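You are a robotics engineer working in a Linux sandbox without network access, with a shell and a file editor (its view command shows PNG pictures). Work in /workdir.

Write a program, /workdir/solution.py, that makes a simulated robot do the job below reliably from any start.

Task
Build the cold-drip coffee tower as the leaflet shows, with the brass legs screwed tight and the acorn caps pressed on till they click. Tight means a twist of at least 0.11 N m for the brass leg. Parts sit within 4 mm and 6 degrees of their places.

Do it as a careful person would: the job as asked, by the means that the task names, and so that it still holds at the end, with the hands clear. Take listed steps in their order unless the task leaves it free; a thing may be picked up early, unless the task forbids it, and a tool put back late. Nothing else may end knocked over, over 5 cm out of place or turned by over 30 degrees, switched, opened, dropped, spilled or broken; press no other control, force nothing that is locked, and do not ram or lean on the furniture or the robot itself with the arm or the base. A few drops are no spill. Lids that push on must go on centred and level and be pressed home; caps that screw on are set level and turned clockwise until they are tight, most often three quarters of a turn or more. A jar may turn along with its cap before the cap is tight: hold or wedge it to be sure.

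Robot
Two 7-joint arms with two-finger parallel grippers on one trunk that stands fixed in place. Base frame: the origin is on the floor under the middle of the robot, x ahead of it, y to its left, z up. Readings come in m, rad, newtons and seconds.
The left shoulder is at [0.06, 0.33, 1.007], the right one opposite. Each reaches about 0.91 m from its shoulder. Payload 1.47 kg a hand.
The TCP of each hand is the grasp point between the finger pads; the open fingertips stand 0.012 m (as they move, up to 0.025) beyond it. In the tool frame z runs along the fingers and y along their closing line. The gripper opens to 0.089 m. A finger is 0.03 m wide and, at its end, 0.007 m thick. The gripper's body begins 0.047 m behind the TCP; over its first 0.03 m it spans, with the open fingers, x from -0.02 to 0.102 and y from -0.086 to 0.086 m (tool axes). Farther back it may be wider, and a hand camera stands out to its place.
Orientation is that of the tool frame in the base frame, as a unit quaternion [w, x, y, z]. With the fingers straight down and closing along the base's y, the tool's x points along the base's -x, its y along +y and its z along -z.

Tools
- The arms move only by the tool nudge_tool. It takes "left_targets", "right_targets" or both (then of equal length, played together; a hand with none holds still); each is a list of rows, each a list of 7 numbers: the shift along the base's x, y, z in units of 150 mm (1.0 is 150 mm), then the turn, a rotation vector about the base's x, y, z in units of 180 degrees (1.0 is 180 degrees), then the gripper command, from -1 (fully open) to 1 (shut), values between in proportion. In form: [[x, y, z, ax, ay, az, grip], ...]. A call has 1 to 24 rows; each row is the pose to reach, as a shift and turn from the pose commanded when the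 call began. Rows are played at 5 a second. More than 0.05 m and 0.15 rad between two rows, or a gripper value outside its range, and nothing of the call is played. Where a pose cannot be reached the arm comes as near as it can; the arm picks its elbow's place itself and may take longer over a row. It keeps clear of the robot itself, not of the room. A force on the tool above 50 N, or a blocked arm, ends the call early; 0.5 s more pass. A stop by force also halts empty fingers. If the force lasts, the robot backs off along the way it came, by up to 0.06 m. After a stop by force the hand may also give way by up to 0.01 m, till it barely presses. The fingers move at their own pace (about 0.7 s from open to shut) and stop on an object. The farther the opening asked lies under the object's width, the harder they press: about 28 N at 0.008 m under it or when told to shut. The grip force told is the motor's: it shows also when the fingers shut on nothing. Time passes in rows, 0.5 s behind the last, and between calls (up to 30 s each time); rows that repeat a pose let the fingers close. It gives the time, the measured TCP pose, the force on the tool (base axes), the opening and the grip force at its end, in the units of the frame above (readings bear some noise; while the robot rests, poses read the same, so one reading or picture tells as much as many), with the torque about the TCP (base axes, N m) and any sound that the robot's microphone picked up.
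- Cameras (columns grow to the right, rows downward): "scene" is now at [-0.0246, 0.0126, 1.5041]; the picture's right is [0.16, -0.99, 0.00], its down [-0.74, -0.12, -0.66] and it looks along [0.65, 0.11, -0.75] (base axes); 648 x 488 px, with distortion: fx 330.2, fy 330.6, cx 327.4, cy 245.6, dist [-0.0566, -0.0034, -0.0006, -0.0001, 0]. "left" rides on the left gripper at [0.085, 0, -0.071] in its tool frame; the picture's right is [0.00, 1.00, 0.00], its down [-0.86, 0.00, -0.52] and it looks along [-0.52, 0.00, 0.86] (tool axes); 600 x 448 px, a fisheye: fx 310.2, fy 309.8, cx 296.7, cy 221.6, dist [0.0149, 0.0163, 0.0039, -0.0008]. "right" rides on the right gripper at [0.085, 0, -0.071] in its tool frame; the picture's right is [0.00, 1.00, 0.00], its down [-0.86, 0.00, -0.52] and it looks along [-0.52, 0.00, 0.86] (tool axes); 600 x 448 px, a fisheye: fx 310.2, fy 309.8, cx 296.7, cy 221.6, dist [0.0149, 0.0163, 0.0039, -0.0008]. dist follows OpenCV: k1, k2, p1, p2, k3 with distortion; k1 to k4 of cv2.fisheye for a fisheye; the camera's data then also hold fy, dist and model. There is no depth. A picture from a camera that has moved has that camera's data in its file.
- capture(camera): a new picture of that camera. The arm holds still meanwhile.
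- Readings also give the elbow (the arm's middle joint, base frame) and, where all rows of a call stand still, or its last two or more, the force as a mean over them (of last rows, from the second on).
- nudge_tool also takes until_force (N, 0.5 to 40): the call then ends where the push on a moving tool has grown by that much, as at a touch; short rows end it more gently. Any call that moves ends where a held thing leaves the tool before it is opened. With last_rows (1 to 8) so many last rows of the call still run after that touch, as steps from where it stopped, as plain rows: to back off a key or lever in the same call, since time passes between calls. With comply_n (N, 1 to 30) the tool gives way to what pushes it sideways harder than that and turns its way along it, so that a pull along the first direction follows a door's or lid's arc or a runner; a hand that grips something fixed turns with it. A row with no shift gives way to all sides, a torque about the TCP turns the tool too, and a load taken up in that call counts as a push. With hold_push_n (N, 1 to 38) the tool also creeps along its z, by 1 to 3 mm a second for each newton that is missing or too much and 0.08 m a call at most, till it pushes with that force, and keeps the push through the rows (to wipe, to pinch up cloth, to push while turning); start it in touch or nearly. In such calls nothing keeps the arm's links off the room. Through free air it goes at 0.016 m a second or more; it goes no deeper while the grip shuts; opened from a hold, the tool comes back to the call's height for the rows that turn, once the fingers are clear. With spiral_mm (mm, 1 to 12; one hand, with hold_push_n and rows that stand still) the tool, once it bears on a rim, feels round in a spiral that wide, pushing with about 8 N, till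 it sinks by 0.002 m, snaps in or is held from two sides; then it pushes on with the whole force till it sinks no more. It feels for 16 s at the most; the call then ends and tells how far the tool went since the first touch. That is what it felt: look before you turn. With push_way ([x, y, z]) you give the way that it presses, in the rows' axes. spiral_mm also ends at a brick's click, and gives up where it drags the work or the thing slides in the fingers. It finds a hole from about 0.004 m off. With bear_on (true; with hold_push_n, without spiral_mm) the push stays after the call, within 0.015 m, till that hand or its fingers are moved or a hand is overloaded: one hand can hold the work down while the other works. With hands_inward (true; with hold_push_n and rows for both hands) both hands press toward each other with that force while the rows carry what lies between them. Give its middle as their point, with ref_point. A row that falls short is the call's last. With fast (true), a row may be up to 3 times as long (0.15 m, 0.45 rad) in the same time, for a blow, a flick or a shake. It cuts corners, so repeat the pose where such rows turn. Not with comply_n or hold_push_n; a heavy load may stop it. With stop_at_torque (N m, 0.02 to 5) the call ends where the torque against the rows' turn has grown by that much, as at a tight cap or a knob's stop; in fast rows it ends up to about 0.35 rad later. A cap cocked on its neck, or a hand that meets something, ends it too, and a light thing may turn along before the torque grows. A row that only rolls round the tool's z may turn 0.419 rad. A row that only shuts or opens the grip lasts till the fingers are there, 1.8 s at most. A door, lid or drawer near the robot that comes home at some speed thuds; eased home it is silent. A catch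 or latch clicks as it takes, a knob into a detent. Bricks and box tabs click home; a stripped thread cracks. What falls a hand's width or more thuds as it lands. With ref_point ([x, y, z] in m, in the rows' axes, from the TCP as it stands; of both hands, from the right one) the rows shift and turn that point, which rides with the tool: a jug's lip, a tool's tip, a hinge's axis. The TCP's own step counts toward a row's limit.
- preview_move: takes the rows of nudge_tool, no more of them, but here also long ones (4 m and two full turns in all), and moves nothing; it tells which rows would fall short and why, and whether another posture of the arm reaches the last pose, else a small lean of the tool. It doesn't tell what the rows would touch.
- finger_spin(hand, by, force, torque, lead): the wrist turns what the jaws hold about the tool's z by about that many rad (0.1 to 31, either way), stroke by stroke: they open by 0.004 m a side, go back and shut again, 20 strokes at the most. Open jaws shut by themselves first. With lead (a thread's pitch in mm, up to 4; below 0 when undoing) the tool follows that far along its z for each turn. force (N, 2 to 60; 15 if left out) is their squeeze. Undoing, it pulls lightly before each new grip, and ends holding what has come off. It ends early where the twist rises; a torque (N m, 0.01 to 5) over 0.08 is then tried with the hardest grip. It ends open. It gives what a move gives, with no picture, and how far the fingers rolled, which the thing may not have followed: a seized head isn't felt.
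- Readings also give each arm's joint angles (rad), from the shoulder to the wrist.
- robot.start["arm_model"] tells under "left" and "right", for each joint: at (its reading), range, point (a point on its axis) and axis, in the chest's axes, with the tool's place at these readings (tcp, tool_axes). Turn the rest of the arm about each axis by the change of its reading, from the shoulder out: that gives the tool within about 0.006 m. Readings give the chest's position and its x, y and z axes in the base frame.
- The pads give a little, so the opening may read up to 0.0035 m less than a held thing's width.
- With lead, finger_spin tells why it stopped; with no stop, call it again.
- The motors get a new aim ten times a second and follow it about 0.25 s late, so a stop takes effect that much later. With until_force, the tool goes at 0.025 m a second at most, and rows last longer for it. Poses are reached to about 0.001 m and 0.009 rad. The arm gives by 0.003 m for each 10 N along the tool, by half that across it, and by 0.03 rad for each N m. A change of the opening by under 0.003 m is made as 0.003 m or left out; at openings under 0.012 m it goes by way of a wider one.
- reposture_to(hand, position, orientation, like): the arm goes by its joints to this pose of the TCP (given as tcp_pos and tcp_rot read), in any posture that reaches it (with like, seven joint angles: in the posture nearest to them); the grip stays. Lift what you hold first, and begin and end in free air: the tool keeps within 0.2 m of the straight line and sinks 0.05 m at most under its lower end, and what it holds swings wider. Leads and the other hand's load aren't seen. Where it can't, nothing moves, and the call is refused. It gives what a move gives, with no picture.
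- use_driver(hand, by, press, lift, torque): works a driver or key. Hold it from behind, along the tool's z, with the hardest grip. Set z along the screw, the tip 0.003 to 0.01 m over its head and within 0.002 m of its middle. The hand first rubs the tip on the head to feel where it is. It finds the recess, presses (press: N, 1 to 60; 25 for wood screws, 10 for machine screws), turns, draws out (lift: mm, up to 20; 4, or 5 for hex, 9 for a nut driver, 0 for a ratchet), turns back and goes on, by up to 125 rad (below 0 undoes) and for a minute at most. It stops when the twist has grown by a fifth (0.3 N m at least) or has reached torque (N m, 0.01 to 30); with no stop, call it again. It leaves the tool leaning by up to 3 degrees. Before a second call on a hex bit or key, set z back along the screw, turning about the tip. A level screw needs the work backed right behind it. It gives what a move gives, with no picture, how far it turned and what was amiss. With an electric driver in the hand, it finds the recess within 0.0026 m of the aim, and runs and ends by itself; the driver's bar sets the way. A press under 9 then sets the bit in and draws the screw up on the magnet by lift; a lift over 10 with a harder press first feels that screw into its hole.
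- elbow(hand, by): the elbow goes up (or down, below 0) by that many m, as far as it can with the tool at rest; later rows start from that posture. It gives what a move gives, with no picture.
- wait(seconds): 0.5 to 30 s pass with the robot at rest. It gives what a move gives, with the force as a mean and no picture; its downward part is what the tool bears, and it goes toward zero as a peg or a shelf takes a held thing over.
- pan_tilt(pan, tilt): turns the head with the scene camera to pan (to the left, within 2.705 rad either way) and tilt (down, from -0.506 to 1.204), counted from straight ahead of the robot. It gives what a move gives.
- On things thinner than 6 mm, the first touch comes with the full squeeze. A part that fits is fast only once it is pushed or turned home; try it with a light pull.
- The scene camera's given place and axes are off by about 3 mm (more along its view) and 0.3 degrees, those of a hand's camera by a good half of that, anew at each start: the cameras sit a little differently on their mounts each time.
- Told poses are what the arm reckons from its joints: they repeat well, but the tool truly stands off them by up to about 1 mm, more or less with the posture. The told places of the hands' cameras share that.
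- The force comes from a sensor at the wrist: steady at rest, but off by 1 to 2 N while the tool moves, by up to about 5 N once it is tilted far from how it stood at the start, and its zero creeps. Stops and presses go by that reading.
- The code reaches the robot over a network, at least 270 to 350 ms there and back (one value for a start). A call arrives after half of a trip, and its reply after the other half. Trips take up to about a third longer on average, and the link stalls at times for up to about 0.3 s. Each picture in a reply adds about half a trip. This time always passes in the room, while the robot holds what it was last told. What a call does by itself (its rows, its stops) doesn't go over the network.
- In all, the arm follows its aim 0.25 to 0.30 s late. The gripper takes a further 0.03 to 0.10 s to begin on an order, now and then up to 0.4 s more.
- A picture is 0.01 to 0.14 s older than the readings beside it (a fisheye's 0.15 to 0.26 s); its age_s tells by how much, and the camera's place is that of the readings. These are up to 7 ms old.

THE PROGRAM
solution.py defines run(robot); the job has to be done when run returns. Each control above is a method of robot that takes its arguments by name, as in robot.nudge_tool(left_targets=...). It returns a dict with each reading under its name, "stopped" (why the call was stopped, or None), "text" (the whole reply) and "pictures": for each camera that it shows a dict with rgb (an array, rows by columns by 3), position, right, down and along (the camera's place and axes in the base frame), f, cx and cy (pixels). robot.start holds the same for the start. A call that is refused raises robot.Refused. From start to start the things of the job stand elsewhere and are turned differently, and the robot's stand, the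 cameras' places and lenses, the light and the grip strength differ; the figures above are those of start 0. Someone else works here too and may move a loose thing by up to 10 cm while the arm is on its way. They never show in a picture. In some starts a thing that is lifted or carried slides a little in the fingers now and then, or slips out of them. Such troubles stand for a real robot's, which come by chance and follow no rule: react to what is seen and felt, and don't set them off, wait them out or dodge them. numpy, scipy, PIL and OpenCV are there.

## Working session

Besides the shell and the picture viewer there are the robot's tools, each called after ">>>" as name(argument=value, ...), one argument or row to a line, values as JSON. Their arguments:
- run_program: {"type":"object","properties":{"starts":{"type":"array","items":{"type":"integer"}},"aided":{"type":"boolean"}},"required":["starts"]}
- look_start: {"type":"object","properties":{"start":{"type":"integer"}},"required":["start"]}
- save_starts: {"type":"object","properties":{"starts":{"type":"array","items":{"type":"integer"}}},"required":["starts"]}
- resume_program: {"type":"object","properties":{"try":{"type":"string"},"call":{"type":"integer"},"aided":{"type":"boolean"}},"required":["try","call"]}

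Start 0 reads:
time: 0.0
left_tcp_pos: [0.4256, 0.1794, 1.0546]
left_tcp_rot: [0.0, 0.0, 1.0, -0.001]
left_contact_force: [0.1, -0.1, -0.1]
left_wrist_torque: [0.01, 0.01, 0.01]
left_finger_gap: 0.0888
left_gripper_force: 0.0
left_joint angles: [0.682, -0.295, -0.253, 2.08, -0.073, 1.346, -2.686]
left_elbow: [0.0401, 0.3631, 1.302]
right_tcp_pos: [0.3427, -0.1893, 1.1055]
right_tcp_rot: [0.0, -0.001, 1.0, 0.0]
right_contact_force: [0.0, -0.1, 0.1]
right_wrist_torque: [0.01, 0.01, 0.0]
right_finger_gap: 0.0888
right_gripper_force: 0.1
right_joint angles: [1.098, -0.614, -0.431, 2.131, -0.244, 1.58, -2.407]
right_elbow: [0.0208, -0.456, 1.274]
chest position: [0.0, -0.0, 1.0071]
chest axes: [[1.0, 0.0004, 0.0], [-0.0004, 1.0, 0.0], [0.0, 0.0, 1.0]]
head pan, tilt: [0.161, 0.846]
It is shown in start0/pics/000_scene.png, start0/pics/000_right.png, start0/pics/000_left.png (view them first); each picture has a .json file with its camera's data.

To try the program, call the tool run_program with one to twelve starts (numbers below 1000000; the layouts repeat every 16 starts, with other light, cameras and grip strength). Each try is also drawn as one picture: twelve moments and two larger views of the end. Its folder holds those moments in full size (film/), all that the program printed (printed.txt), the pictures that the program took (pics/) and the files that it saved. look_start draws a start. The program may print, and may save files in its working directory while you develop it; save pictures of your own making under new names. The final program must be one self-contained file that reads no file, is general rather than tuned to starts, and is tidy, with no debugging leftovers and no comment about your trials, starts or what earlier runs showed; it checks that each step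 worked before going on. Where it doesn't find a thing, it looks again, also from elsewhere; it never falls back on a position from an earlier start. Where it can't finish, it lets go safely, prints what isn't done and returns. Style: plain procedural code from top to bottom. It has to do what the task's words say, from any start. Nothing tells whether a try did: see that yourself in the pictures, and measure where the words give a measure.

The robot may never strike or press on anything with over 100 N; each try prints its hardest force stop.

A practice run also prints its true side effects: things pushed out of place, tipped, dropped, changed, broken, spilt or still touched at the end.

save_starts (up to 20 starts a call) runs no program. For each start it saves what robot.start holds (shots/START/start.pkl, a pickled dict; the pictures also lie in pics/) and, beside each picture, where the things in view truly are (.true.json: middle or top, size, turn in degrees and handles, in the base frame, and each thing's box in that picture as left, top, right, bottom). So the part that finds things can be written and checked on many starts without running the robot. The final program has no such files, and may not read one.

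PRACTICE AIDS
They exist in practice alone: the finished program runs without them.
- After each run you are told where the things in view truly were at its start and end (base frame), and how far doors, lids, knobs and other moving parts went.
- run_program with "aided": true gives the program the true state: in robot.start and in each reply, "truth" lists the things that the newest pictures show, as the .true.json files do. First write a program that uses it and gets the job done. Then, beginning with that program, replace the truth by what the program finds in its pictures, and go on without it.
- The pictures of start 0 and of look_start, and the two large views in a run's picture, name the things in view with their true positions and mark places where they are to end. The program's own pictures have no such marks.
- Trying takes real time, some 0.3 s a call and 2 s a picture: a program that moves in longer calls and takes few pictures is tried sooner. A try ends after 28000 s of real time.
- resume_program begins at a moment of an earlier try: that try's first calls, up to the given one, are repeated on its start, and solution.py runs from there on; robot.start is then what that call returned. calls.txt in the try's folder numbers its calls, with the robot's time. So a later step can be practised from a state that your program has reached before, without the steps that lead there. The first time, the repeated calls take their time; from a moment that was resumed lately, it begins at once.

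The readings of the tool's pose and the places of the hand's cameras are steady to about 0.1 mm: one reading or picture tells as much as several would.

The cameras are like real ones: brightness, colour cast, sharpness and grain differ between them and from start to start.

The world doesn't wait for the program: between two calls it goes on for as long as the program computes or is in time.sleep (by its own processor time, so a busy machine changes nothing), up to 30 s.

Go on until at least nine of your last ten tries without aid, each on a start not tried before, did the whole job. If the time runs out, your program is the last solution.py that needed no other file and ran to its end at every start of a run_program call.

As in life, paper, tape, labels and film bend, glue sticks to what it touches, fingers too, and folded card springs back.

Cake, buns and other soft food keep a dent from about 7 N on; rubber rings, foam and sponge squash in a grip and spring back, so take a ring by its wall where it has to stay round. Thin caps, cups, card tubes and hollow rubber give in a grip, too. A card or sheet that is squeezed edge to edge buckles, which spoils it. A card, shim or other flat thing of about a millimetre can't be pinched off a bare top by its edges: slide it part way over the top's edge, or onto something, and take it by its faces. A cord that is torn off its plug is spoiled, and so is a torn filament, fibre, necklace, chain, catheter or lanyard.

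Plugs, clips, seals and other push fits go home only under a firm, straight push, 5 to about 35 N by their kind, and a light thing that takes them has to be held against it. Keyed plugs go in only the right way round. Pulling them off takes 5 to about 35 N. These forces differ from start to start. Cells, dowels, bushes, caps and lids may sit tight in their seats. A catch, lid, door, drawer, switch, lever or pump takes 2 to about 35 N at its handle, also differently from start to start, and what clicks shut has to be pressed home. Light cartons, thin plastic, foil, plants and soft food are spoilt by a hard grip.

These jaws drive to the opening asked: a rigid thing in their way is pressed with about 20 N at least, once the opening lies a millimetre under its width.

```bash
cd /workdir; ls -laR . | head -50; cat start0/pics/*.json; nproc; python3 -c "import cv2, scipy, numpy; print(cv2.__version__, scipy.__version__, numpy.__version__)"
```

```text
.:
total 16
drwxr-xr-x  4 agent agent 4096 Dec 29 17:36 .
drwxr-xr-x 22 root  root  4096 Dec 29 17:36 ..
drwxr-xr-x  2 agent agent 4096 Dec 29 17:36 pics
drwxr-xr-x  3 agent agent 4096 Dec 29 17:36 start0

./pics:
total 8
drwxr-xr-x 2 agent agent 4096 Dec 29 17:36 .
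drwxr-xr-x 4 agent agent 4096 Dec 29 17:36 ..

./start0:
total 12
drwxr-xr-x 3 agent agent 4096 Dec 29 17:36 .
drwxr-xr-x 4 agent agent 4096 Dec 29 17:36 ..
drwxr-xr-x 2 agent agent 4096 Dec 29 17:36 pics

./start0/pics:
total 1220
drwxr-xr-x 2 agent agent   4096 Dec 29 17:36 .
drwxr-xr-x 3 agent agent   4096 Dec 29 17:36 ..
-rw-r--r-- 1 agent agent    270 Jan  1  1970 000_left.json
-rw-r--r-- 1 agent agent 379559 Jan  1  1970 000_left.png
-rw-r--r-- 1 agent agent    270 Jan  1  1970 000_right.json
-rw-r--r-- 1 agent agent 392773 Jan  1  1970 000_right.png
-rw-r--r-- 1 agent agent    279 Jan  1  1970 000_scene.json
-rw-r--r-- 1 agent agent 450962 Jan  1  1970 000_scene.png
{"position": [0.3399, 0.1797, 1.126], "right": [0.0002, 1.0, -0.0016], "down": [0.8552, 0.0006, 0.5182], "along": [0.5182, -0.0015, -0.8552], "f": 310.2, "cx": 296.7, "cy": 221.6, "fy": 309.8, "dist": [0.0149, 0.0163, 0.0039, -0.0008], "model": "fisheye", "age_s": 0.23}{"position": [0.2563, -0.1894, 1.1758], "right": [-0.0016, 1.0, -0.0], "down": [0.8555, 0.0014, 0.5178], "along": [0.5178, 0.0008, -0.8555], "f": 310.2, "cx": 296.7, "cy": 221.6, "fy": 309.8, "dist": [0.0149, 0.0163, 0.0039, -0.0008], "model": "fisheye", "age_s": 0.204}{"position": [-0.0246, 0.0126, 1.5041], "right": [0.1608, -0.987, 0.0], "down": [-0.7395, -0.1205, -0.6622], "along": [0.6536, 0.1065, -0.7493], "f": 330.2, "cx": 327.4, "cy": 245.6, "fy": 330.6, "dist": [-0.0566, -0.0034, -0.0006, -0.0001, 0], "model": "radial", "age_s": 0.025}2
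4.12.0 1.16.1 2.3.5
```

View /workdir/start0/pics/000_scene.png

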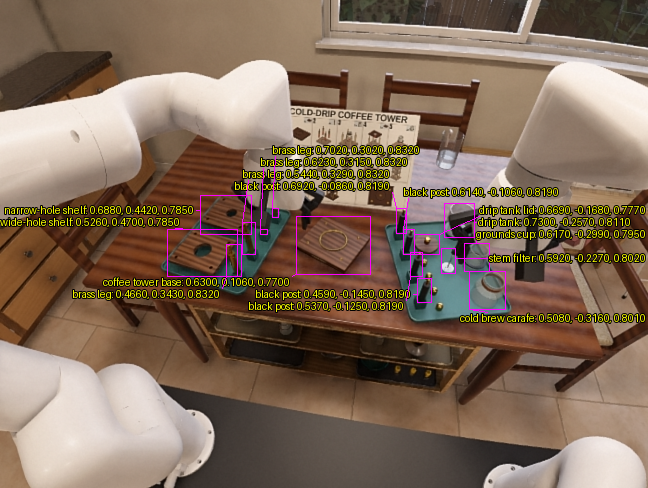

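View /workdir/start0/pics/000_right.png

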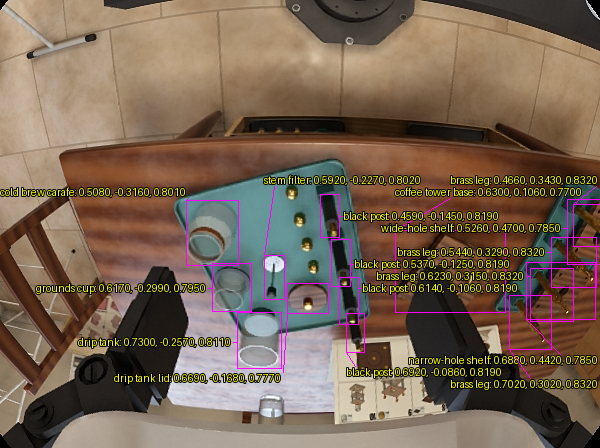

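View /workdir/start0/pics/000_left.png

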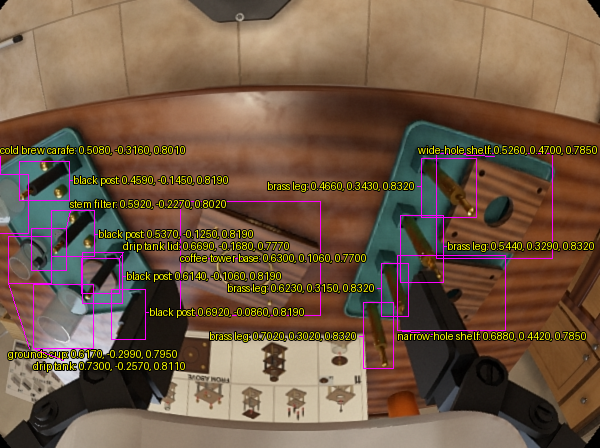

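>>> save_starts(
  starts=[0,1,2,3,4,5,6,7,8,9,10,11,12,13,14,15],
)

```text
shots/0: start.pkl, pics/000_scene.true.json, pics/000_right.true.json, pics/000_left.true.json
shots/1: start.pkl, pics/000_scene.true.json, pics/000_right.true.json, pics/000_left.true.json
shots/2: start.pkl, pics/000_scene.true.json, pics/000_right.true.json, pics/000_left.true.json
shots/3: start.pkl, pics/000_scene.true.json, pics/000_right.true.json, pics/000_left.true.json
shots/4: start.pkl, pics/000_scene.true.json, pics/000_right.true.json, pics/000_left.true.json
shots/5: start.pkl, pics/000_scene.true.json, pics/000_right.true.json, pics/000_left.true.json
shots/6: start.pkl, pics/000_scene.true.json, pics/000_right.true.json, pics/000_left.true.json
shots/7: start.pkl, pics/000_scene.true.json, pics/000_right.true.json, pics/000_left.true.json
shots/8: start.pkl, pics/000_scene.true.json, pics/000_right.true.json, pics/000_left.true.json
shots/9: start.pkl, pics/000_scene.true.json, pics/000_right.true.json, pics/000_left.true.json
shots/10: start.pkl, pics/000_scene.true.json, pics/000_right.true.json, pics/000_left.true.json
shots/11: start.pkl, pics/000_scene.true.json, pics/000_right.true.json, pics/000_left.true.json
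shots/12: start.pkl, pics/000_scene.true.json, pics/000_right.true.json, pics/000_left.true.json
shots/13: start.pkl, pics/000_scene.true.json, pics/000_right.true.json, pics/000_left.true.json
shots/14: start.pkl, pics/000_scene.true.json, pics/000_right.true.json, pics/000_left.true.json
shots/15: start.pkl, pics/000_scene.true.json, pics/000_right.true.json, pics/000_left.true.json
```

```bash
cd /workdir; ls shots/0 shots/0/pics; cat shots/0/pics/000_scene.true.json; echo; cat shots/0/pics/000_right.true.json; python3 -c "
import pickle
d=pickle.load(open('shots/0/start.pkl','rb'))
for k,v in d.items():
    if k=='pictures':
        for c,p in v.items(): print(c,{a:(b if a!='rgb' else b.shape) for a,b in p.items()})
    else: print(k,v)
"
```

```text
shots/0:
pics
start.pkl

shots/0/pics:
000_left.json
000_left.png
000_left.true.json
000_right.json
000_right.png
000_right.true.json
000_scene.json
000_scene.png
000_scene.true.json
{"time_s": 0.0, "things": [{"name": "coffee tower base", "centre": [0.63, 0.106, 0.77], "size": [0.17, 0.15, 0.031], "yaw": -114.0, "tilt": 0, "foot_top_z": [0.755, 0.786], "box": [296, 216, 370, 274]}, {"name": "wide-hole shelf", "centre": [0.526, 0.47, 0.785], "size": [0.15, 0.13, 0.012], "yaw": -100.0, "tilt": 0, "foot_top_z": [0.779, 0.791], "box": [167, 229, 237, 276]}, {"name": "narrow-hole shelf", "centre": [0.688, 0.442, 0.785], "size": [0.15, 0.13, 0.012], "yaw": -100.0, "tilt": 0, "foot_top_z": [0.779, 0.791], "box": [200, 195, 251, 234]}, {"name": "black post", "centre": [0.459, -0.145, 0.819], "size": [0.018, 0.018, 0.116], "yaw": -76.0, "tilt": 0, "foot_top_z": [0.761, 0.877], "box": [417, 278, 431, 302]}, {"name": "black post", "centre": [0.537, -0.125, 0.819], "size": [0.018, 0.018, 0.116], "yaw": -76.0, "tilt": 0, "foot_top_z":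 [0.761, 0.877], "box": [410, 252, 422, 276]}, {"name": "black post", "centre": [0.614, -0.106, 0.819], "size": [0.018, 0.018, 0.116], "yaw": -76.0, "tilt": 0, "foot_top_z": [0.761, 0.877], "box": [403, 229, 414, 254]}, {"name": "black post", "centre": [0.692, -0.086, 0.819], "size": [0.018, 0.018, 0.116], "yaw": -76.0, "tilt": 0, "foot_top_z": [0.761, 0.877], "box": [396, 208, 406, 233]}, {"name": "cold brew carafe", "centre": [0.508, -0.316, 0.801], "size": [0.072, 0.07, 0.08], "yaw": -76.0, "tilt": 0, "foot_top_z": [0.761, 0.841], "box": [469, 271, 505, 309]}, {"name": "grounds cup", "centre": [0.617, -0.299, 0.795], "size": [0.064, 0.062, 0.068], "yaw": -76.0, "tilt": 0, "foot_top_z": [0.761, 0.829], "box": [464, 243, 489, 271]}, {"name": "stem filter", "centre": [0.592, -0.227, 0.802], "size": [0.035, 0.035, 0.082], "yaw": 55.0, "tilt": 0, "foot_top_z": [0.761, 0.843], "box": [441, 248, 455, 273]}, {"name": "drip tank", "centre": [0.73, -0.257, 0.811], "size": [0.072, 0.07, 0.1], "yaw": -76.0, "tilt": 0, "foot_top_z": [0.761, 0.861], "box": [444, 203, 474, 237]}, {"name": "drip tank lid", "centre": [0.669, -0.168, 0.777], "size": [0.074, 0.074, 0.033], "yaw": -76.0, "tilt": 0, "foot_top_z": [0.761, 0.794], "box": [414, 234, 439, 254]}, {"name": "brass leg", "centre": [0.466, 0.343, 0.832], "size": [0.018, 0.018, 0.142], "yaw": -100.0, "tilt": 0, "foot_top_z": [0.761, 0.903], "box": [226, 244, 241, 276]}, {"name": "brass leg", "centre": [0.544, 0.329, 0.832], "size": [0.018, 0.018, 0.142], "yaw": -100.0, "tilt": 0, "foot_top_z": [0.761, 0.903], "box": [242, 222, 255, 254]}, {"name": "brass leg", "centre": [0.623, 0.315, 0.832], "size": [0.018, 0.018, 0.142], "yaw": -100.0, "tilt": 0, "foot_top_z": [0.761, 0.903], "box": [260, 229, 267, 234]}, {"name": "brass leg", "centre":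 [0.702, 0.302, 0.832], "size": [0.018, 0.018, 0.142], "yaw": -100.0, "tilt": 0, "foot_top_z": [0.761, 0.903], "box": [272, 208, 278, 217]}]}
{"time_s": 0.0, "things": [{"name": "coffee tower base", "centre": [0.63, 0.106, 0.77], "size": [0.17, 0.15, 0.031], "yaw": -114.0, "tilt": 0, "foot_top_z": [0.755, 0.786], "box": [395, 230, 505, 312]}, {"name": "wide-hole shelf", "centre": [0.526, 0.47, 0.785], "size": [0.15, 0.13, 0.012], "yaw": -100.0, "tilt": 0, "foot_top_z": [0.779, 0.791], "box": [567, 199, 630, 264]}, {"name": "narrow-hole shelf", "centre": [0.688, 0.442, 0.785], "size": [0.15, 0.13, 0.012], "yaw": -100.0, "tilt": 0, "foot_top_z": [0.779, 0.791], "box": [526, 262, 595, 319]}, {"name": "black post", "centre": [0.459, -0.145, 0.819], "size": [0.018, 0.018, 0.116], "yaw": -76.0, "tilt": 0, "foot_top_z": [0.761, 0.877], "box": [320, 194, 339, 237]}, {"name": "black post", "centre": [0.537, -0.125, 0.819], "size": [0.018, 0.018, 0.116], "yaw": -76.0, "tilt": 0, "foot_top_z": [0.761, 0.877], "box": [331, 239, 350, 286]}, {"name": "black post", "centre": [0.614, -0.106, 0.819], "size": [0.018, 0.018, 0.116], "yaw": -76.0, "tilt": 0, "foot_top_z": [0.761, 0.877], "box": [339, 277, 358, 324]}, {"name": "black post", "centre": [0.692, -0.086, 0.819], "size": [0.018, 0.018, 0.116], "yaw": -76.0, "tilt": 0, "foot_top_z": [0.761, 0.877], "box": [346, 313, 364, 352]}, {"name": "cold brew carafe", "centre": [0.508, -0.316, 0.801], "size": [0.072, 0.07, 0.08], "yaw": -76.0, "tilt": 0, "foot_top_z": [0.761, 0.841], "box": [186, 200, 238, 265]}, {"name": "grounds cup", "centre": [0.617, -0.299, 0.795], "size": [0.064, 0.062, 0.068], "yaw": -76.0, "tilt": 0, "foot_top_z": [0.761, 0.829], "box": [212, 263, 251, 311]}, {"name": "stem filter", "centre": [0.592, -0.227, 0.802], "size":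 [0.035, 0.035, 0.082], "yaw": 55.0, "tilt": 0, "foot_top_z": [0.761, 0.843], "box": [264, 255, 284, 299]}, {"name": "drip tank", "centre": [0.73, -0.257, 0.811], "size": [0.072, 0.07, 0.1], "yaw": -76.0, "tilt": 0, "foot_top_z": [0.761, 0.861], "box": [237, 312, 281, 368]}, {"name": "drip tank lid", "centre": [0.669, -0.168, 0.777], "size": [0.074, 0.074, 0.033], "yaw": -76.0, "tilt": 0, "foot_top_z": [0.761, 0.794], "box": [287, 283, 328, 313]}, {"name": "brass leg", "centre": [0.466, 0.343, 0.832], "size": [0.018, 0.018, 0.142], "yaw": -100.0, "tilt": 0, "foot_top_z": [0.761, 0.903], "box": [573, 204, 619, 246]}, {"name": "brass leg", "centre": [0.544, 0.329, 0.832], "size": [0.018, 0.018, 0.142], "yaw": -100.0, "tilt": 0, "foot_top_z": [0.761, 0.903], "box": [551, 237, 596, 287]}, {"name": "brass leg", "centre": [0.623, 0.315, 0.832], "size": [0.018, 0.018, 0.142], "yaw": -100.0, "tilt": 0, "foot_top_z": [0.761, 0.903], "box": [530, 268, 573, 321]}, {"name": "brass leg", "centre": [0.702, 0.302, 0.832], "size": [0.018, 0.018, 0.142], "yaw": -100.0, "tilt": 0, "foot_top_z": [0.761, 0.903], "box": [509, 295, 551, 349]}]}stopped None
text time: 0.0
left_tcp_pos: [0.4256, 0.1794, 1.0546]
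left_tcp_rot: [0.0, 0.0, 1.0, -0.001]
left_contact_force: [0.1, -0.1, -0.1]
left_wrist_torque: [0.01, 0.01, 0.01]
left_finger_gap: 0.0888
left_gripper_force: 0.0
left_joint angles: [0.682, -0.295, -0.253, 2.08, -0.073, 1.346, -2.686]
left_elbow: [0.0401, 0.3631, 1.302]
right_tcp_pos: [0.3427, -0.1893, 1.1055]
right_tcp_rot: [0.0, -0.001, 1.0, 0.0]
right_contact_force: [0.0, -0.1, 0.1]
right_wrist_torque: [0.01, 0.01, 0.0]
right_finger_gap: 0.0888
right_gripper_force: 0.1
right_joint angles: [1.098, -0.614, -0.431, 2.131, -0.244, 1.58, -2.407]
right_elbow: [0.0208, -0.456, 1.274]
chest position: [0.0, -0.0, 1.0071]
chest axes: [[1.0, 0.0004, 0.0], [-0.0004, 1.0, 0.0], [0.0, 0.0, 1.0]]
head pan, tilt: [0.161, 0.846]
time 0.0
left_tcp_pos [0.4256, 0.1794, 1.0546]
left_tcp_rot [0.0, 0.0, 1.0, -0.001]
left_contact_force [0.1, -0.1, -0.1]
left_wrist_torque [0.01, 0.01, 0.01]
left_finger_gap 0.0888
left_gripper_force 0.0
left_joint angles [0.682, -0.295, -0.253, 2.08, -0.073, 1.346, -2.686]
left_elbow [0.0401, 0.3631, 1.302]
right_tcp_pos [0.3427, -0.1893, 1.1055]
right_tcp_rot [0.0, -0.001, 1.0, 0.0]
right_contact_force [0.0, -0.1, 0.1]
right_wrist_torque [0.01, 0.01, 0.0]
right_finger_gap 0.0888
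right_gripper_force 0.1
right_joint angles [1.098, -0.614, -0.431, 2.131, -0.244, 1.58, -2.407]
right_elbow [0.0208, -0.456, 1.274]
chest position [0.0, -0.0, 1.0071]
chest axes [[1.0, 0.0004, 0.0], [-0.0004, 1.0, 0.0], [0.0, 0.0, 1.0]]
head pan, tilt [0.161, 0.846]
scene {'position': array([-0.0246,  0.0126,  1.5041]), 'right': array([ 0.1608, -0.987 ,  0.    ]), 'down': array([-0.7395, -0.1205, -0.6622]), 'along': array([ 0.6536,  0.1065, -0.7493]), 'f': 330.2, 'cx': 327.4, 'cy': 245.6, 'fy': 330.6, 'dist': array([-0.0566, -0.0034, -0.0006, -0.0001,  0.    ]), 'model': 'radial', 'age_s': 0.025, 'rgb': (488, 648, 3)}
right {'position': array([ 0.2563, -0.1894,  1.1758]), 'right': array([-0.0016,  1.    , -0.    ]), 'down': array([0.8555, 0.0014, 0.5178]), 'along': array([ 5.178e-01,  8.000e-04, -8.555e-01]), 'f': 310.2, 'cx': 296.7, 'cy': 221.6, 'fy': 309.8, 'dist': array([ 0.0149,  0.0163,  0.0039, -0.0008]), 'model': 'fisheye', 'age_s': 0.204, 'rgb': (448, 600, 3)}
left {'position': array([0.3399, 0.1797, 1.126 ]), 'right': array([ 2.0e-04,  1.0e+00, -1.6e-03]), 'down': array([8.552e-01, 6.000e-04, 5.182e-01]), 'along': array([ 0.5182, -0.0015, -0.8552]), 'f': 310.2, 'cx': 296.7, 'cy': 221.6, 'fy': 309.8, 'dist': array([ 0.0149,  0.0163,  0.0039, -0.0008]), 'model': 'fisheye', 'age_s': 0.23, 'rgb': (448, 600, 3)}
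arm_model {'left': {'at': [0.68312, -0.29444, -0.25272, 2.08113, -0.07313, 1.34617, -2.68554], 'range': [[-3.05433, 3.05433], [-2.02458, 2.05949], [-3.05433, 3.05433], [-0.05236, 3.15905], [-3.05433, 3.05433], [-1.65806, 3.10669], [-3.05433, 3.05433]], 'point': [[0.06, 0.33, 0.0], [0.06, 0.33, 0.0], [-0.0059, 0.3837, 0.2804], [0.0401, 0.3631, 0.2951], [0.3577, 0.2133, 0.2943], [0.3577, 0.2133, 0.2943], [0.4258, 0.1796, 0.1974]], 'axis': [[0.0, 0.0, -1.0], [0.6312, 0.7756, 0.0], [0.225, -0.1832, -0.957], [0.4255, 0.902, -0.0726], [-0.8748, 0.4305, 0.2224], [0.4413, 0.8974, -0.0013], [0.0002, 0.0014, 1.0]], 'slides': [False, False, False, False, False, False, False], 'tcp': [0.4258, 0.1794, 0.0476], 'tool_axes': [[-1.0, 0.001, 0.0002], [0.001, 1.0, -0.0014], [-0.0002, -0.0014, -1.0]]}, 'right': {'at': [1.09781, -0.6147, -0.43179, 2.1314, -0.24347, 1.58005, -2.40716], 'range': [[-3.05433, 3.05433], [-2.02458, 2.05949], [-3.05433, 3.05433], [-0.05236, 3.15905], [-3.05433, 3.05433], [-1.65806, 3.10669], [-3.05433, 3.05433]], 'point': [[0.06, -0.33, 0.0], [0.06, -0.33, 0.0], [-0.017, -0.4804, 0.2394], [0.0203, -0.4557, 0.2669], [0.2864, -0.2403, 0.3452], [0.2864, -0.2403, 0.3452], [0.3427, -0.1893, 0.2482]], 'axis': [[0.0, 0.0, 1.0], [-0.8902, 0.4556, 0.0], [-0.2627, -0.5133, 0.817], [-0.6527, 0.7182, 0.2414], [0.7416, 0.6708, 0.0091], [-0.6709, 0.7416, 0.0003], [-0.0003, 0.0, -1.0]], 'slides': [False, False, False, False, False, False, False], 'tcp': [0.3426, -0.1893, 0.0984], 'tool_axes': [[-1.0, -0.0009, 0.0003], [-0.0009, 1.0, 0.0], [-0.0003, 0.0, -1.0]]}}
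```

```bash
cd /workdir; mkdir -p v; python3 -c "
import cv2,numpy as np
im=cv2.imread('shots/0/pics/000_scene.png')
cv2.imwrite('v/a.png',cv2.resize(im[80:340,140:540],None,fx=4,fy=4,interpolation=cv2.INTER_CUBIC))
ims=[cv2.imread(f'shots/{i}/pics/000_scene.png')[60:400,60:600] for i in range(16)]
cv2.imwrite('v/b.png',np.vstack([np.hstack(ims[i*3:i*3+3]) for i in range(3)]))
cv2.imwrite('v/c.png',np.vstack([np.hstack((ims+ims)[i*3:i*3+3]) for i in range(3,6)]))
"
python3 - <<E
import json,pickle
for i in range(16):
    d=pickle.load(open(f'/workdir/shots/{i}/start.pkl','rb'))
    print(i,d['left_tcp_pos'],d['right_tcp_pos'],d['head pan, tilt'],d['chest position'])
    T={}
    for c in ['scene','left','right']:
        for t in json.load(open(f'/workdir/shots/{i}/pics/000_{c}.true.json'))['things']:
            T[(t['name'],tuple(t['centre']))]=t
    N={}
    for k,t in T.items(): N.setdefault(k[0],[]).append((t['centre'],t['yaw'],t['size']))
    for k,v in N.items():
        if i<4 or k in('coffee tower base','brass leg','black post'):print('   ',k,[(a,b) for a,b,c in v],v[0][2])
E
```

```text
0 [0.4256, 0.1794, 1.0546] [0.3427, -0.1893, 1.1055] [0.161, 0.846] [0.0, -0.0, 1.0071]
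    coffee tower base [([0.63, 0.106, 0.77], -114.0)] [0.17, 0.15, 0.031]
    wide-hole shelf [([0.526, 0.47, 0.785], -100.0)] [0.15, 0.13, 0.012]
    narrow-hole shelf [([0.688, 0.442, 0.785], -100.0)] [0.15, 0.13, 0.012]
    black post [([0.459, -0.145, 0.819], -76.0), ([0.537, -0.125, 0.819], -76.0), ([0.614, -0.106, 0.819], -76.0), ([0.692, -0.086, 0.819], -76.0)] [0.018, 0.018, 0.116]
    cold brew carafe [([0.508, -0.316, 0.801], -76.0)] [0.072, 0.07, 0.08]
    grounds cup [([0.617, -0.299, 0.795], -76.0)] [0.064, 0.062, 0.068]
    stem filter [([0.592, -0.227, 0.802], 55.0)] [0.035, 0.035, 0.082]
    drip tank [([0.73, -0.257, 0.811], -76.0)] [0.072, 0.07, 0.1]
    drip tank lid [([0.669, -0.168, 0.777], -76.0)] [0.074, 0.074, 0.033]
    brass leg [([0.466, 0.343, 0.832], -100.0), ([0.544, 0.329, 0.832], -100.0), ([0.623, 0.315, 0.832], -100.0), ([0.702, 0.302, 0.832], -100.0)] [0.018, 0.018, 0.142]
1 [0.3802, 0.0941, 1.1018] [0.3867, -0.2547, 1.0642] [0.012, 0.805] [0.0, 0.0001, 1.0071]
    coffee tower base [([0.716, 0.062, 0.77], 80.0)] [0.17, 0.15, 0.031]
    wide-hole shelf [([0.613, 0.387, 0.785], -82.0)] [0.15, 0.13, 0.012]
    narrow-hole shelf [([0.776, 0.408, 0.785], -82.0)] [0.15, 0.13, 0.012]
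    black post [([0.56, -0.18, 0.819], -81.0), ([0.639, -0.168, 0.819], -81.0), ([0.718, -0.156, 0.819], -81.0), ([0.797, -0.144, 0.819], -81.0)] [0.018, 0.018, 0.116]
    cold brew carafe [([0.591, -0.355, 0.801], -81.0)] [0.072, 0.07, 0.08]
    grounds cup [([0.702, -0.349, 0.795], -81.0)] [0.064, 0.062, 0.068]
    stem filter [([0.691, -0.257, 0.802], -101.0)] [0.035, 0.035, 0.082]
    drip tank [([0.818, -0.318, 0.811], -81.0)] [0.072, 0.07, 0.1]
    drip tank lid [([0.767, -0.224, 0.777], -81.0)] [0.074, 0.074, 0.033]
    brass leg [([0.594, 0.247, 0.832], -82.0), ([0.673, 0.257, 0.832], -82.0), ([0.752, 0.268, 0.832], -82.0), ([0.832, 0.278, 0.832], -82.0)] [0.018, 0.018, 0.142]
2 [0.4765, 0.2906, 1.0368] [0.4235, -0.1858, 1.0596] [0.159, 0.829] [-0.0001, -0.0001, 1.0069]
    coffee tower base [([0.702, 0.135, 0.77], 109.0)] [0.17, 0.15, 0.031]
    wide-hole shelf [([0.552, 0.441, 0.785], -83.0)] [0.15, 0.13, 0.012]
    narrow-hole shelf [([0.715, 0.462, 0.785], -83.0)] [0.15, 0.13, 0.012]
    black post [([0.529, -0.04, 0.819], -92.0), ([0.609, -0.042, 0.819], -92.0), ([0.689, -0.044, 0.819], -92.0), ([0.769, -0.047, 0.819], -92.0)] [0.018, 0.018, 0.116]
    cold brew carafe [([0.528, -0.218, 0.801], -92.0)] [0.072, 0.07, 0.08]
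    grounds cup [([0.638, -0.231, 0.795], -92.0)] [0.064, 0.062, 0.068]
    stem filter [([0.586, -0.143, 0.802], -92.0)] [0.035, 0.035, 0.082]
    drip tank [([0.758, -0.222, 0.811], -92.0)] [0.072, 0.07, 0.1]
    drip tank lid [([0.725, -0.12, 0.777], -92.0)] [0.074, 0.074, 0.033]
    brass leg [([0.532, 0.301, 0.832], -83.0), ([0.611, 0.311, 0.832], -83.0), ([0.691, 0.322, 0.832], -83.0), ([0.77, 0.332, 0.832], -83.0)] [0.018, 0.018, 0.142]
3 [0.422, 0.1892, 1.0758] [0.3664, -0.137, 1.0794] [0.143, 0.838] [-0.0, 0.0001, 1.0068]
    coffee tower base [([0.658, 0.083, 0.77], -6.0)] [0.17, 0.15, 0.031]
    wide-hole shelf [([0.531, 0.413, 0.785], -87.0)] [0.15, 0.13, 0.012]
    narrow-hole shelf [([0.695, 0.422, 0.785], -87.0)] [0.15, 0.13, 0.012]
    black post [([0.479, -0.117, 0.819], -83.0), ([0.559, -0.108, 0.819], -83.0), ([0.638, -0.098, 0.819], -83.0), ([0.718, -0.088, 0.819], -83.0)] [0.018, 0.018, 0.116]
    cold brew carafe [([0.506, -0.293, 0.801], -83.0)] [0.072, 0.07, 0.08]
    grounds cup [([0.617, -0.29, 0.795], -83.0)] [0.064, 0.062, 0.068]
    stem filter [([0.552, -0.211, 0.802], -83.0)] [0.035, 0.035, 0.082]
    drip tank [([0.734, -0.262, 0.811], -83.0)] [0.072, 0.07, 0.1]
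    drip tank lid [([0.685, -0.166, 0.777], -83.0)] [0.074, 0.074, 0.033]
    brass leg [([0.501, 0.275, 0.832], -87.0), ([0.58, 0.28, 0.832], -87.0), ([0.66, 0.284, 0.832], -87.0), ([0.74, 0.289, 0.832], -87.0)] [0.018, 0.018, 0.142]
4 [0.3734, 0.1193, 1.0717] [0.4019, -0.2291, 1.0589] [0.082, 0.813] [0.0001, 0.0, 1.007]
    coffee tower base [([0.702, 0.07, 0.77], 11.0)] [0.17, 0.15, 0.031]
    black post [([0.574, -0.12, 0.819], -86.0), ([0.654, -0.114, 0.819], -86.0), ([0.734, -0.108, 0.819], -86.0), ([0.814, -0.103, 0.819], -86.0)] [0.018, 0.018, 0.116]
    brass leg [([0.567, 0.316, 0.832], -92.0), ([0.647, 0.312, 0.832], -92.0), ([0.727, 0.309, 0.832], -92.0), ([0.807, 0.306, 0.832], -92.0)] [0.018, 0.018, 0.142]
5 [0.4277, 0.1765, 1.0188] [0.4437, -0.1322, 1.0309] [0.157, 0.853] [-0.0001, -0.0001, 1.0072]
    coffee tower base [([0.633, 0.114, 0.77], -146.0)] [0.17, 0.15, 0.031]
    black post [([0.469, -0.092, 0.819], -84.0), ([0.549, -0.083, 0.819], -84.0), ([0.628, -0.074, 0.819], -84.0), ([0.708, -0.065, 0.819], -84.0)] [0.018, 0.018, 0.116]
    brass leg [([0.49, 0.32, 0.832], -89.0), ([0.57, 0.321, 0.832], -89.0), ([0.65, 0.323, 0.832], -89.0), ([0.73, 0.324, 0.832], -89.0)] [0.018, 0.018, 0.142]
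6 [0.4441, 0.1319, 1.002] [0.3706, -0.2766, 1.1] [-0.003, 0.843] [-0.0001, -0.0, 1.0068]
    coffee tower base [([0.662, 0.001, 0.77], 127.0)] [0.17, 0.15, 0.031]
    black post [([0.479, -0.214, 0.819], -88.0), ([0.559, -0.211, 0.819], -88.0), ([0.638, -0.207, 0.819], -88.0), ([0.718, -0.204, 0.819], -88.0)] [0.018, 0.018, 0.116]
    brass leg [([0.454, 0.212, 0.832], -90.0), ([0.534, 0.213, 0.832], -90.0), ([0.614, 0.213, 0.832], -90.0), ([0.694, 0.214, 0.832], -90.0)] [0.018, 0.018, 0.142]
7 [0.4733, 0.2477, 1.0152] [0.3551, -0.1653, 1.1098] [0.112, 0.846] [-0.0001, -0.0001, 1.0072]
    coffee tower base [([0.597, 0.105, 0.77], -146.0)] [0.17, 0.15, 0.031]
    black post [([0.474, -0.101, 0.819], -89.0), ([0.554, -0.1, 0.819], -89.0), ([0.634, -0.099, 0.819], -89.0), ([0.714, -0.098, 0.819], -89.0)] [0.018, 0.018, 0.116]
    brass leg [([0.498, 0.305, 0.832], -79.0), ([0.577, 0.32, 0.832], -79.0), ([0.655, 0.335, 0.832], -79.0), ([0.734, 0.351, 0.832], -79.0)] [0.018, 0.018, 0.142]
8 [0.4251, 0.1852, 1.0348] [0.4218, -0.1903, 1.0558] [-0.01, 0.878] [-0.0001, -0.0, 1.0071]
    coffee tower base [([0.71, 0.077, 0.77], 26.0)] [0.17, 0.15, 0.031]
    black post [([0.567, -0.158, 0.819], -87.0), ([0.647, -0.153, 0.819], -87.0), ([0.727, -0.148, 0.819], -87.0), ([0.807, -0.144, 0.819], -87.0)] [0.018, 0.018, 0.116]
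    brass leg [([0.581, 0.257, 0.832], -84.0), ([0.66, 0.265, 0.832], -84.0), ([0.74, 0.273, 0.832], -84.0), ([0.819, 0.281, 0.832], -84.0)] [0.018, 0.018, 0.142]
9 [0.4363, 0.1542, 1.0344] [0.4027, -0.2267, 1.0646] [0.108, 0.857] [-0.0001, 0.0001, 1.007]
    coffee tower base [([0.605, 0.107, 0.77], -111.0)] [0.17, 0.15, 0.031]
    black post [([0.465, -0.112, 0.819], -87.0), ([0.545, -0.108, 0.819], -87.0), ([0.625, -0.104, 0.819], -87.0), ([0.705, -0.1, 0.819], -87.0)] [0.018, 0.018, 0.116]
    brass leg [([0.453, 0.298, 0.832], -92.0), ([0.533, 0.295, 0.832], -92.0), ([0.612, 0.293, 0.832], -92.0), ([0.692, 0.29, 0.832], -92.0)] [0.018, 0.018, 0.142]
10 [0.4832, 0.1204, 1.0519] [0.3764, -0.2694, 1.0746] [-0.023, 0.691] [-0.0, -0.0, 1.0071]
    coffee tower base [([0.583, 0.004, 0.77], 49.0)] [0.17, 0.15, 0.031]
    black post [([0.48, -0.2, 0.819], -84.0), ([0.56, -0.192, 0.819], -84.0), ([0.639, -0.185, 0.819], -84.0), ([0.719, -0.177, 0.819], -84.0)] [0.018, 0.018, 0.116]
    brass leg [([0.451, 0.234, 0.832], -92.0), ([0.531, 0.231, 0.832], -92.0), ([0.611, 0.228, 0.832], -92.0), ([0.691, 0.225, 0.832], -92.0)] [0.018, 0.018, 0.142]
11 [0.4398, 0.1441, 1.0327] [0.4743, -0.2635, 1.0026] [0.07, 0.808] [0.0, -0.0, 1.007]
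    coffee tower base [([0.662, 0.045, 0.77], 83.0)] [0.17, 0.15, 0.031]
    black post [([0.529, -0.175, 0.819], -85.0), ([0.609, -0.168, 0.819], -85.0), ([0.689, -0.161, 0.819], -85.0), ([0.768, -0.154, 0.819], -85.0)] [0.018, 0.018, 0.116]
    brass leg [([0.535, 0.269, 0.832], -95.0), ([0.614, 0.262, 0.832], -95.0), ([0.694, 0.254, 0.832], -95.0), ([0.774, 0.247, 0.832], -95.0)] [0.018, 0.018, 0.142]
12 [0.3814, 0.0897, 1.0997] [0.4305, -0.2505, 1.0846] [-0.024, 0.853] [0.0, 0.0, 1.007]
    coffee tower base [([0.628, -0.018, 0.77], -163.0)] [0.17, 0.15, 0.031]
    black post [([0.479, -0.18, 0.819], -92.0), ([0.559, -0.182, 0.819], -92.0), ([0.639, -0.184, 0.819], -92.0), ([0.719, -0.186, 0.819], -92.0)] [0.018, 0.018, 0.116]
    brass leg [([0.489, 0.193, 0.832], -86.0), ([0.569, 0.198, 0.832], -86.0), ([0.649, 0.203, 0.832], -86.0), ([0.729, 0.208, 0.832], -86.0)] [0.018, 0.018, 0.142]
13 [0.3721, 0.275, 1.1043] [0.4504, -0.1082, 1.0553] [0.428, 0.834] [-0.0, -0.0, 1.007]
    coffee tower base [([0.652, 0.204, 0.77], -148.0)] [0.17, 0.15, 0.031]
    black post [([0.525, 0.01, 0.819], -90.0), ([0.605, 0.01, 0.819], -90.0), ([0.685, 0.01, 0.819], -90.0), ([0.765, 0.01, 0.819], -90.0)] [0.018, 0.018, 0.116]
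    brass leg [([0.556, 0.389, 0.832], -90.0), ([0.636, 0.39, 0.832], -90.0), ([0.716, 0.39, 0.832], -90.0), ([0.796, 0.39, 0.832], -90.0)] [0.018, 0.018, 0.142]
14 [0.4454, 0.1248, 1.028] [0.4549, -0.2247, 1.0068] [-0.052, 0.745] [-0.0002, 0.0001, 1.007]
    coffee tower base [([0.677, 0.079, 0.77], -118.0)] [0.17, 0.15, 0.031]
    black post [([0.469, -0.131, 0.819], -86.0), ([0.549, -0.125, 0.819], -86.0), ([0.629, -0.119, 0.819], -86.0), ([0.708, -0.113, 0.819], -86.0)] [0.018, 0.018, 0.116]
    brass leg [([0.473, 0.286, 0.832], -99.0), ([0.552, 0.273, 0.832], -99.0), ([0.631, 0.26, 0.832], -99.0), ([0.71, 0.247, 0.832], -99.0)] [0.018, 0.018, 0.142]
15 [0.436, 0.1547, 1.0478] [0.4331, -0.1651, 1.0036] [0.18, 0.859] [-0.0001, -0.0001, 1.007]
    coffee tower base [([0.66, 0.079, 0.77], 92.0)] [0.17, 0.15, 0.031]
    black post [([0.477, -0.094, 0.819], -90.0), ([0.557, -0.093, 0.819], -90.0), ([0.637, -0.093, 0.819], -90.0), ([0.717, -0.093, 0.819], -90.0)] [0.018, 0.018, 0.116]
    brass leg [([0.504, 0.294, 0.832], -84.0), ([0.584, 0.301, 0.832], -84.0), ([0.663, 0.309, 0.832], -84.0), ([0.743, 0.317, 0.832], -84.0)] [0.018, 0.018, 0.142]
```

View /workdir/v/a.png

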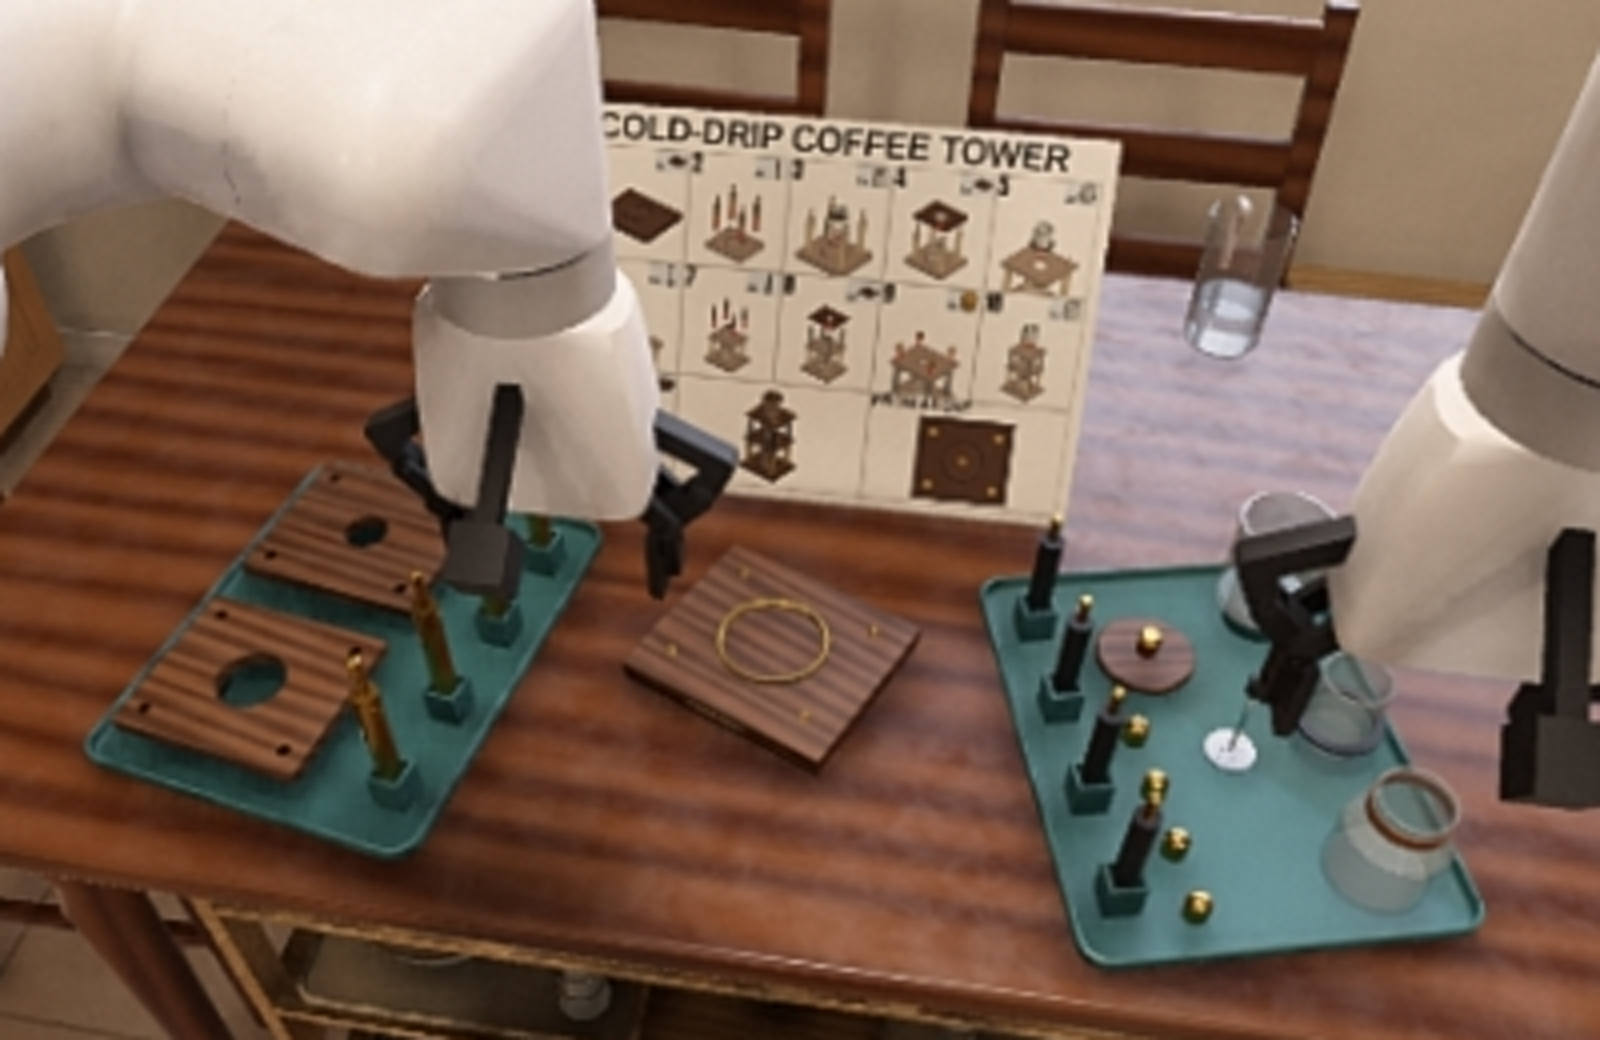

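View /workdir/v/b.png

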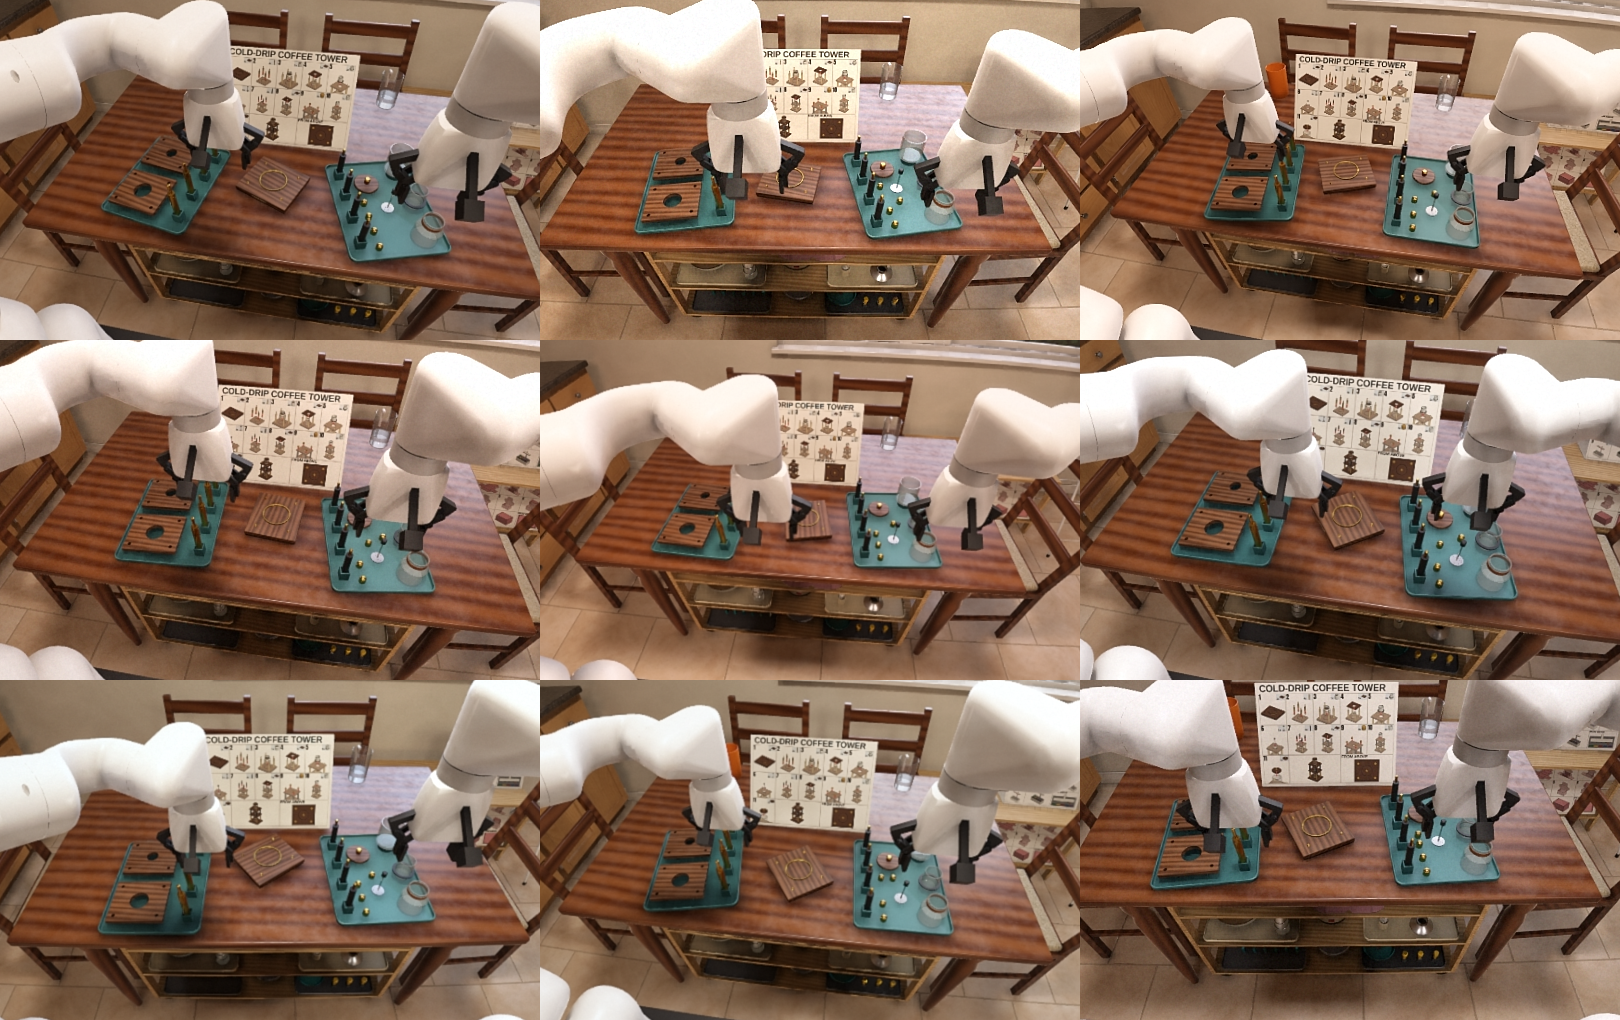

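```bash
cd /workdir; mkdir -p dev; cat > dev/geo.py <<'E'
import numpy as np, cv2, json, pickle
from scipy.spatial.transform import Rotation as Rot

def cam_axes(pic):
    return np.array([pic['right'], pic['down'], pic['along']], float)

def project(pic, pts):
    q = (np.asarray(pts, float) - pic['position']) @ cam_axes(pic).T
    z = q[..., 2]
    k = pic['dist']
    if pic['model'] == 'fisheye':
        r = np.hypot(q[..., 0], q[..., 1]) + 1e-12
        t = np.arctan2(r, z)
        t2 = t * t
        s = t * (1 + t2 * (k[0] + t2 * (k[1] + t2 * (k[2] + t2 * k[3])))) / r
        x, y = q[..., 0] * s, q[..., 1] * s
    else:
        a, b = q[..., 0] / z, q[..., 1] / z
        r2 = a * a + b * b
        s = 1 + r2 * (k[0] + r2 * (k[1] + r2 * k[4]))
        x = a * s + 2 * k[2] * a * b + k[3] * (r2 + 2 * a * a)
        y = b * s + k[2] * (r2 + 2 * b * b) + 2 * k[3] * a * b
    return np.stack([pic['f'] * x + pic['cx'], pic['fy'] * y + pic['cy']], -1)

def rays(pic, px):
    px = np.asarray(px, float).reshape(-1, 2)
    K = np.array([[pic['f'], 0, pic['cx']], [0, pic['fy'], pic['cy']], [0, 0, 1]])
    if pic['model'] == 'fisheye':
        n = cv2.fisheye.undistortPoints(px[None], K, np.array(pic['dist'], float)).reshape(-1, 2)
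    else:
        n = cv2.undistortPoints(px[None], K, np.array(pic['dist'], float)).reshape(-1, 2)
    d = np.c_[n, np.ones(len(n))] @ cam_axes(pic)
    return d / np.linalg.norm(d, axis=1, keepdims=True)

def on_plane(pic, px, z):
    d = rays(pic, px)
    p = np.asarray(pic['position'], float)
    return p + d * ((z - p[2]) / d[:, 2])[:, None]

def load(path):
    d = json.load(open(path[:-4] + '.json'))
    for k in ('position', 'right', 'down', 'along', 'dist'):
        d[k] = np.array(d[k], float)
    d['rgb'] = cv2.imread(path)[..., ::-1].copy()
    return d

def triang(obs):
    A = np.zeros((3, 3)); b = np.zeros(3)
    for pic, px in obs:
        d = rays(pic, px)[0]
        M = np.eye(3) - np.outer(d, d)
        A += M; b += M @ pic['position']
    return np.linalg.solve(A, b)
E
cd dev; python3 -c "
from geo import *
p=load('../shots/0/pics/000_scene.png')
print(on_plane(p,[(406,211),(325,204)],0.755))
for z in (0.95,1.0,1.05):print(on_plane(p,[(420,116),(292,106)],z))
"
```

```text
[[ 0.82359681 -0.11599349  0.755     ]
 [ 0.81407443  0.15754572  0.755     ]]
[[ 1.10680684 -0.1311707   0.95      ]
 [ 1.1051431   0.32698447  0.95      ]]
[[ 1.00471273 -0.11819734  1.        ]
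 [ 1.00319912  0.29861554  1.        ]]
[[ 0.90261863 -0.10522399  1.05      ]
 [ 0.90125515  0.27024661  1.05      ]]
```

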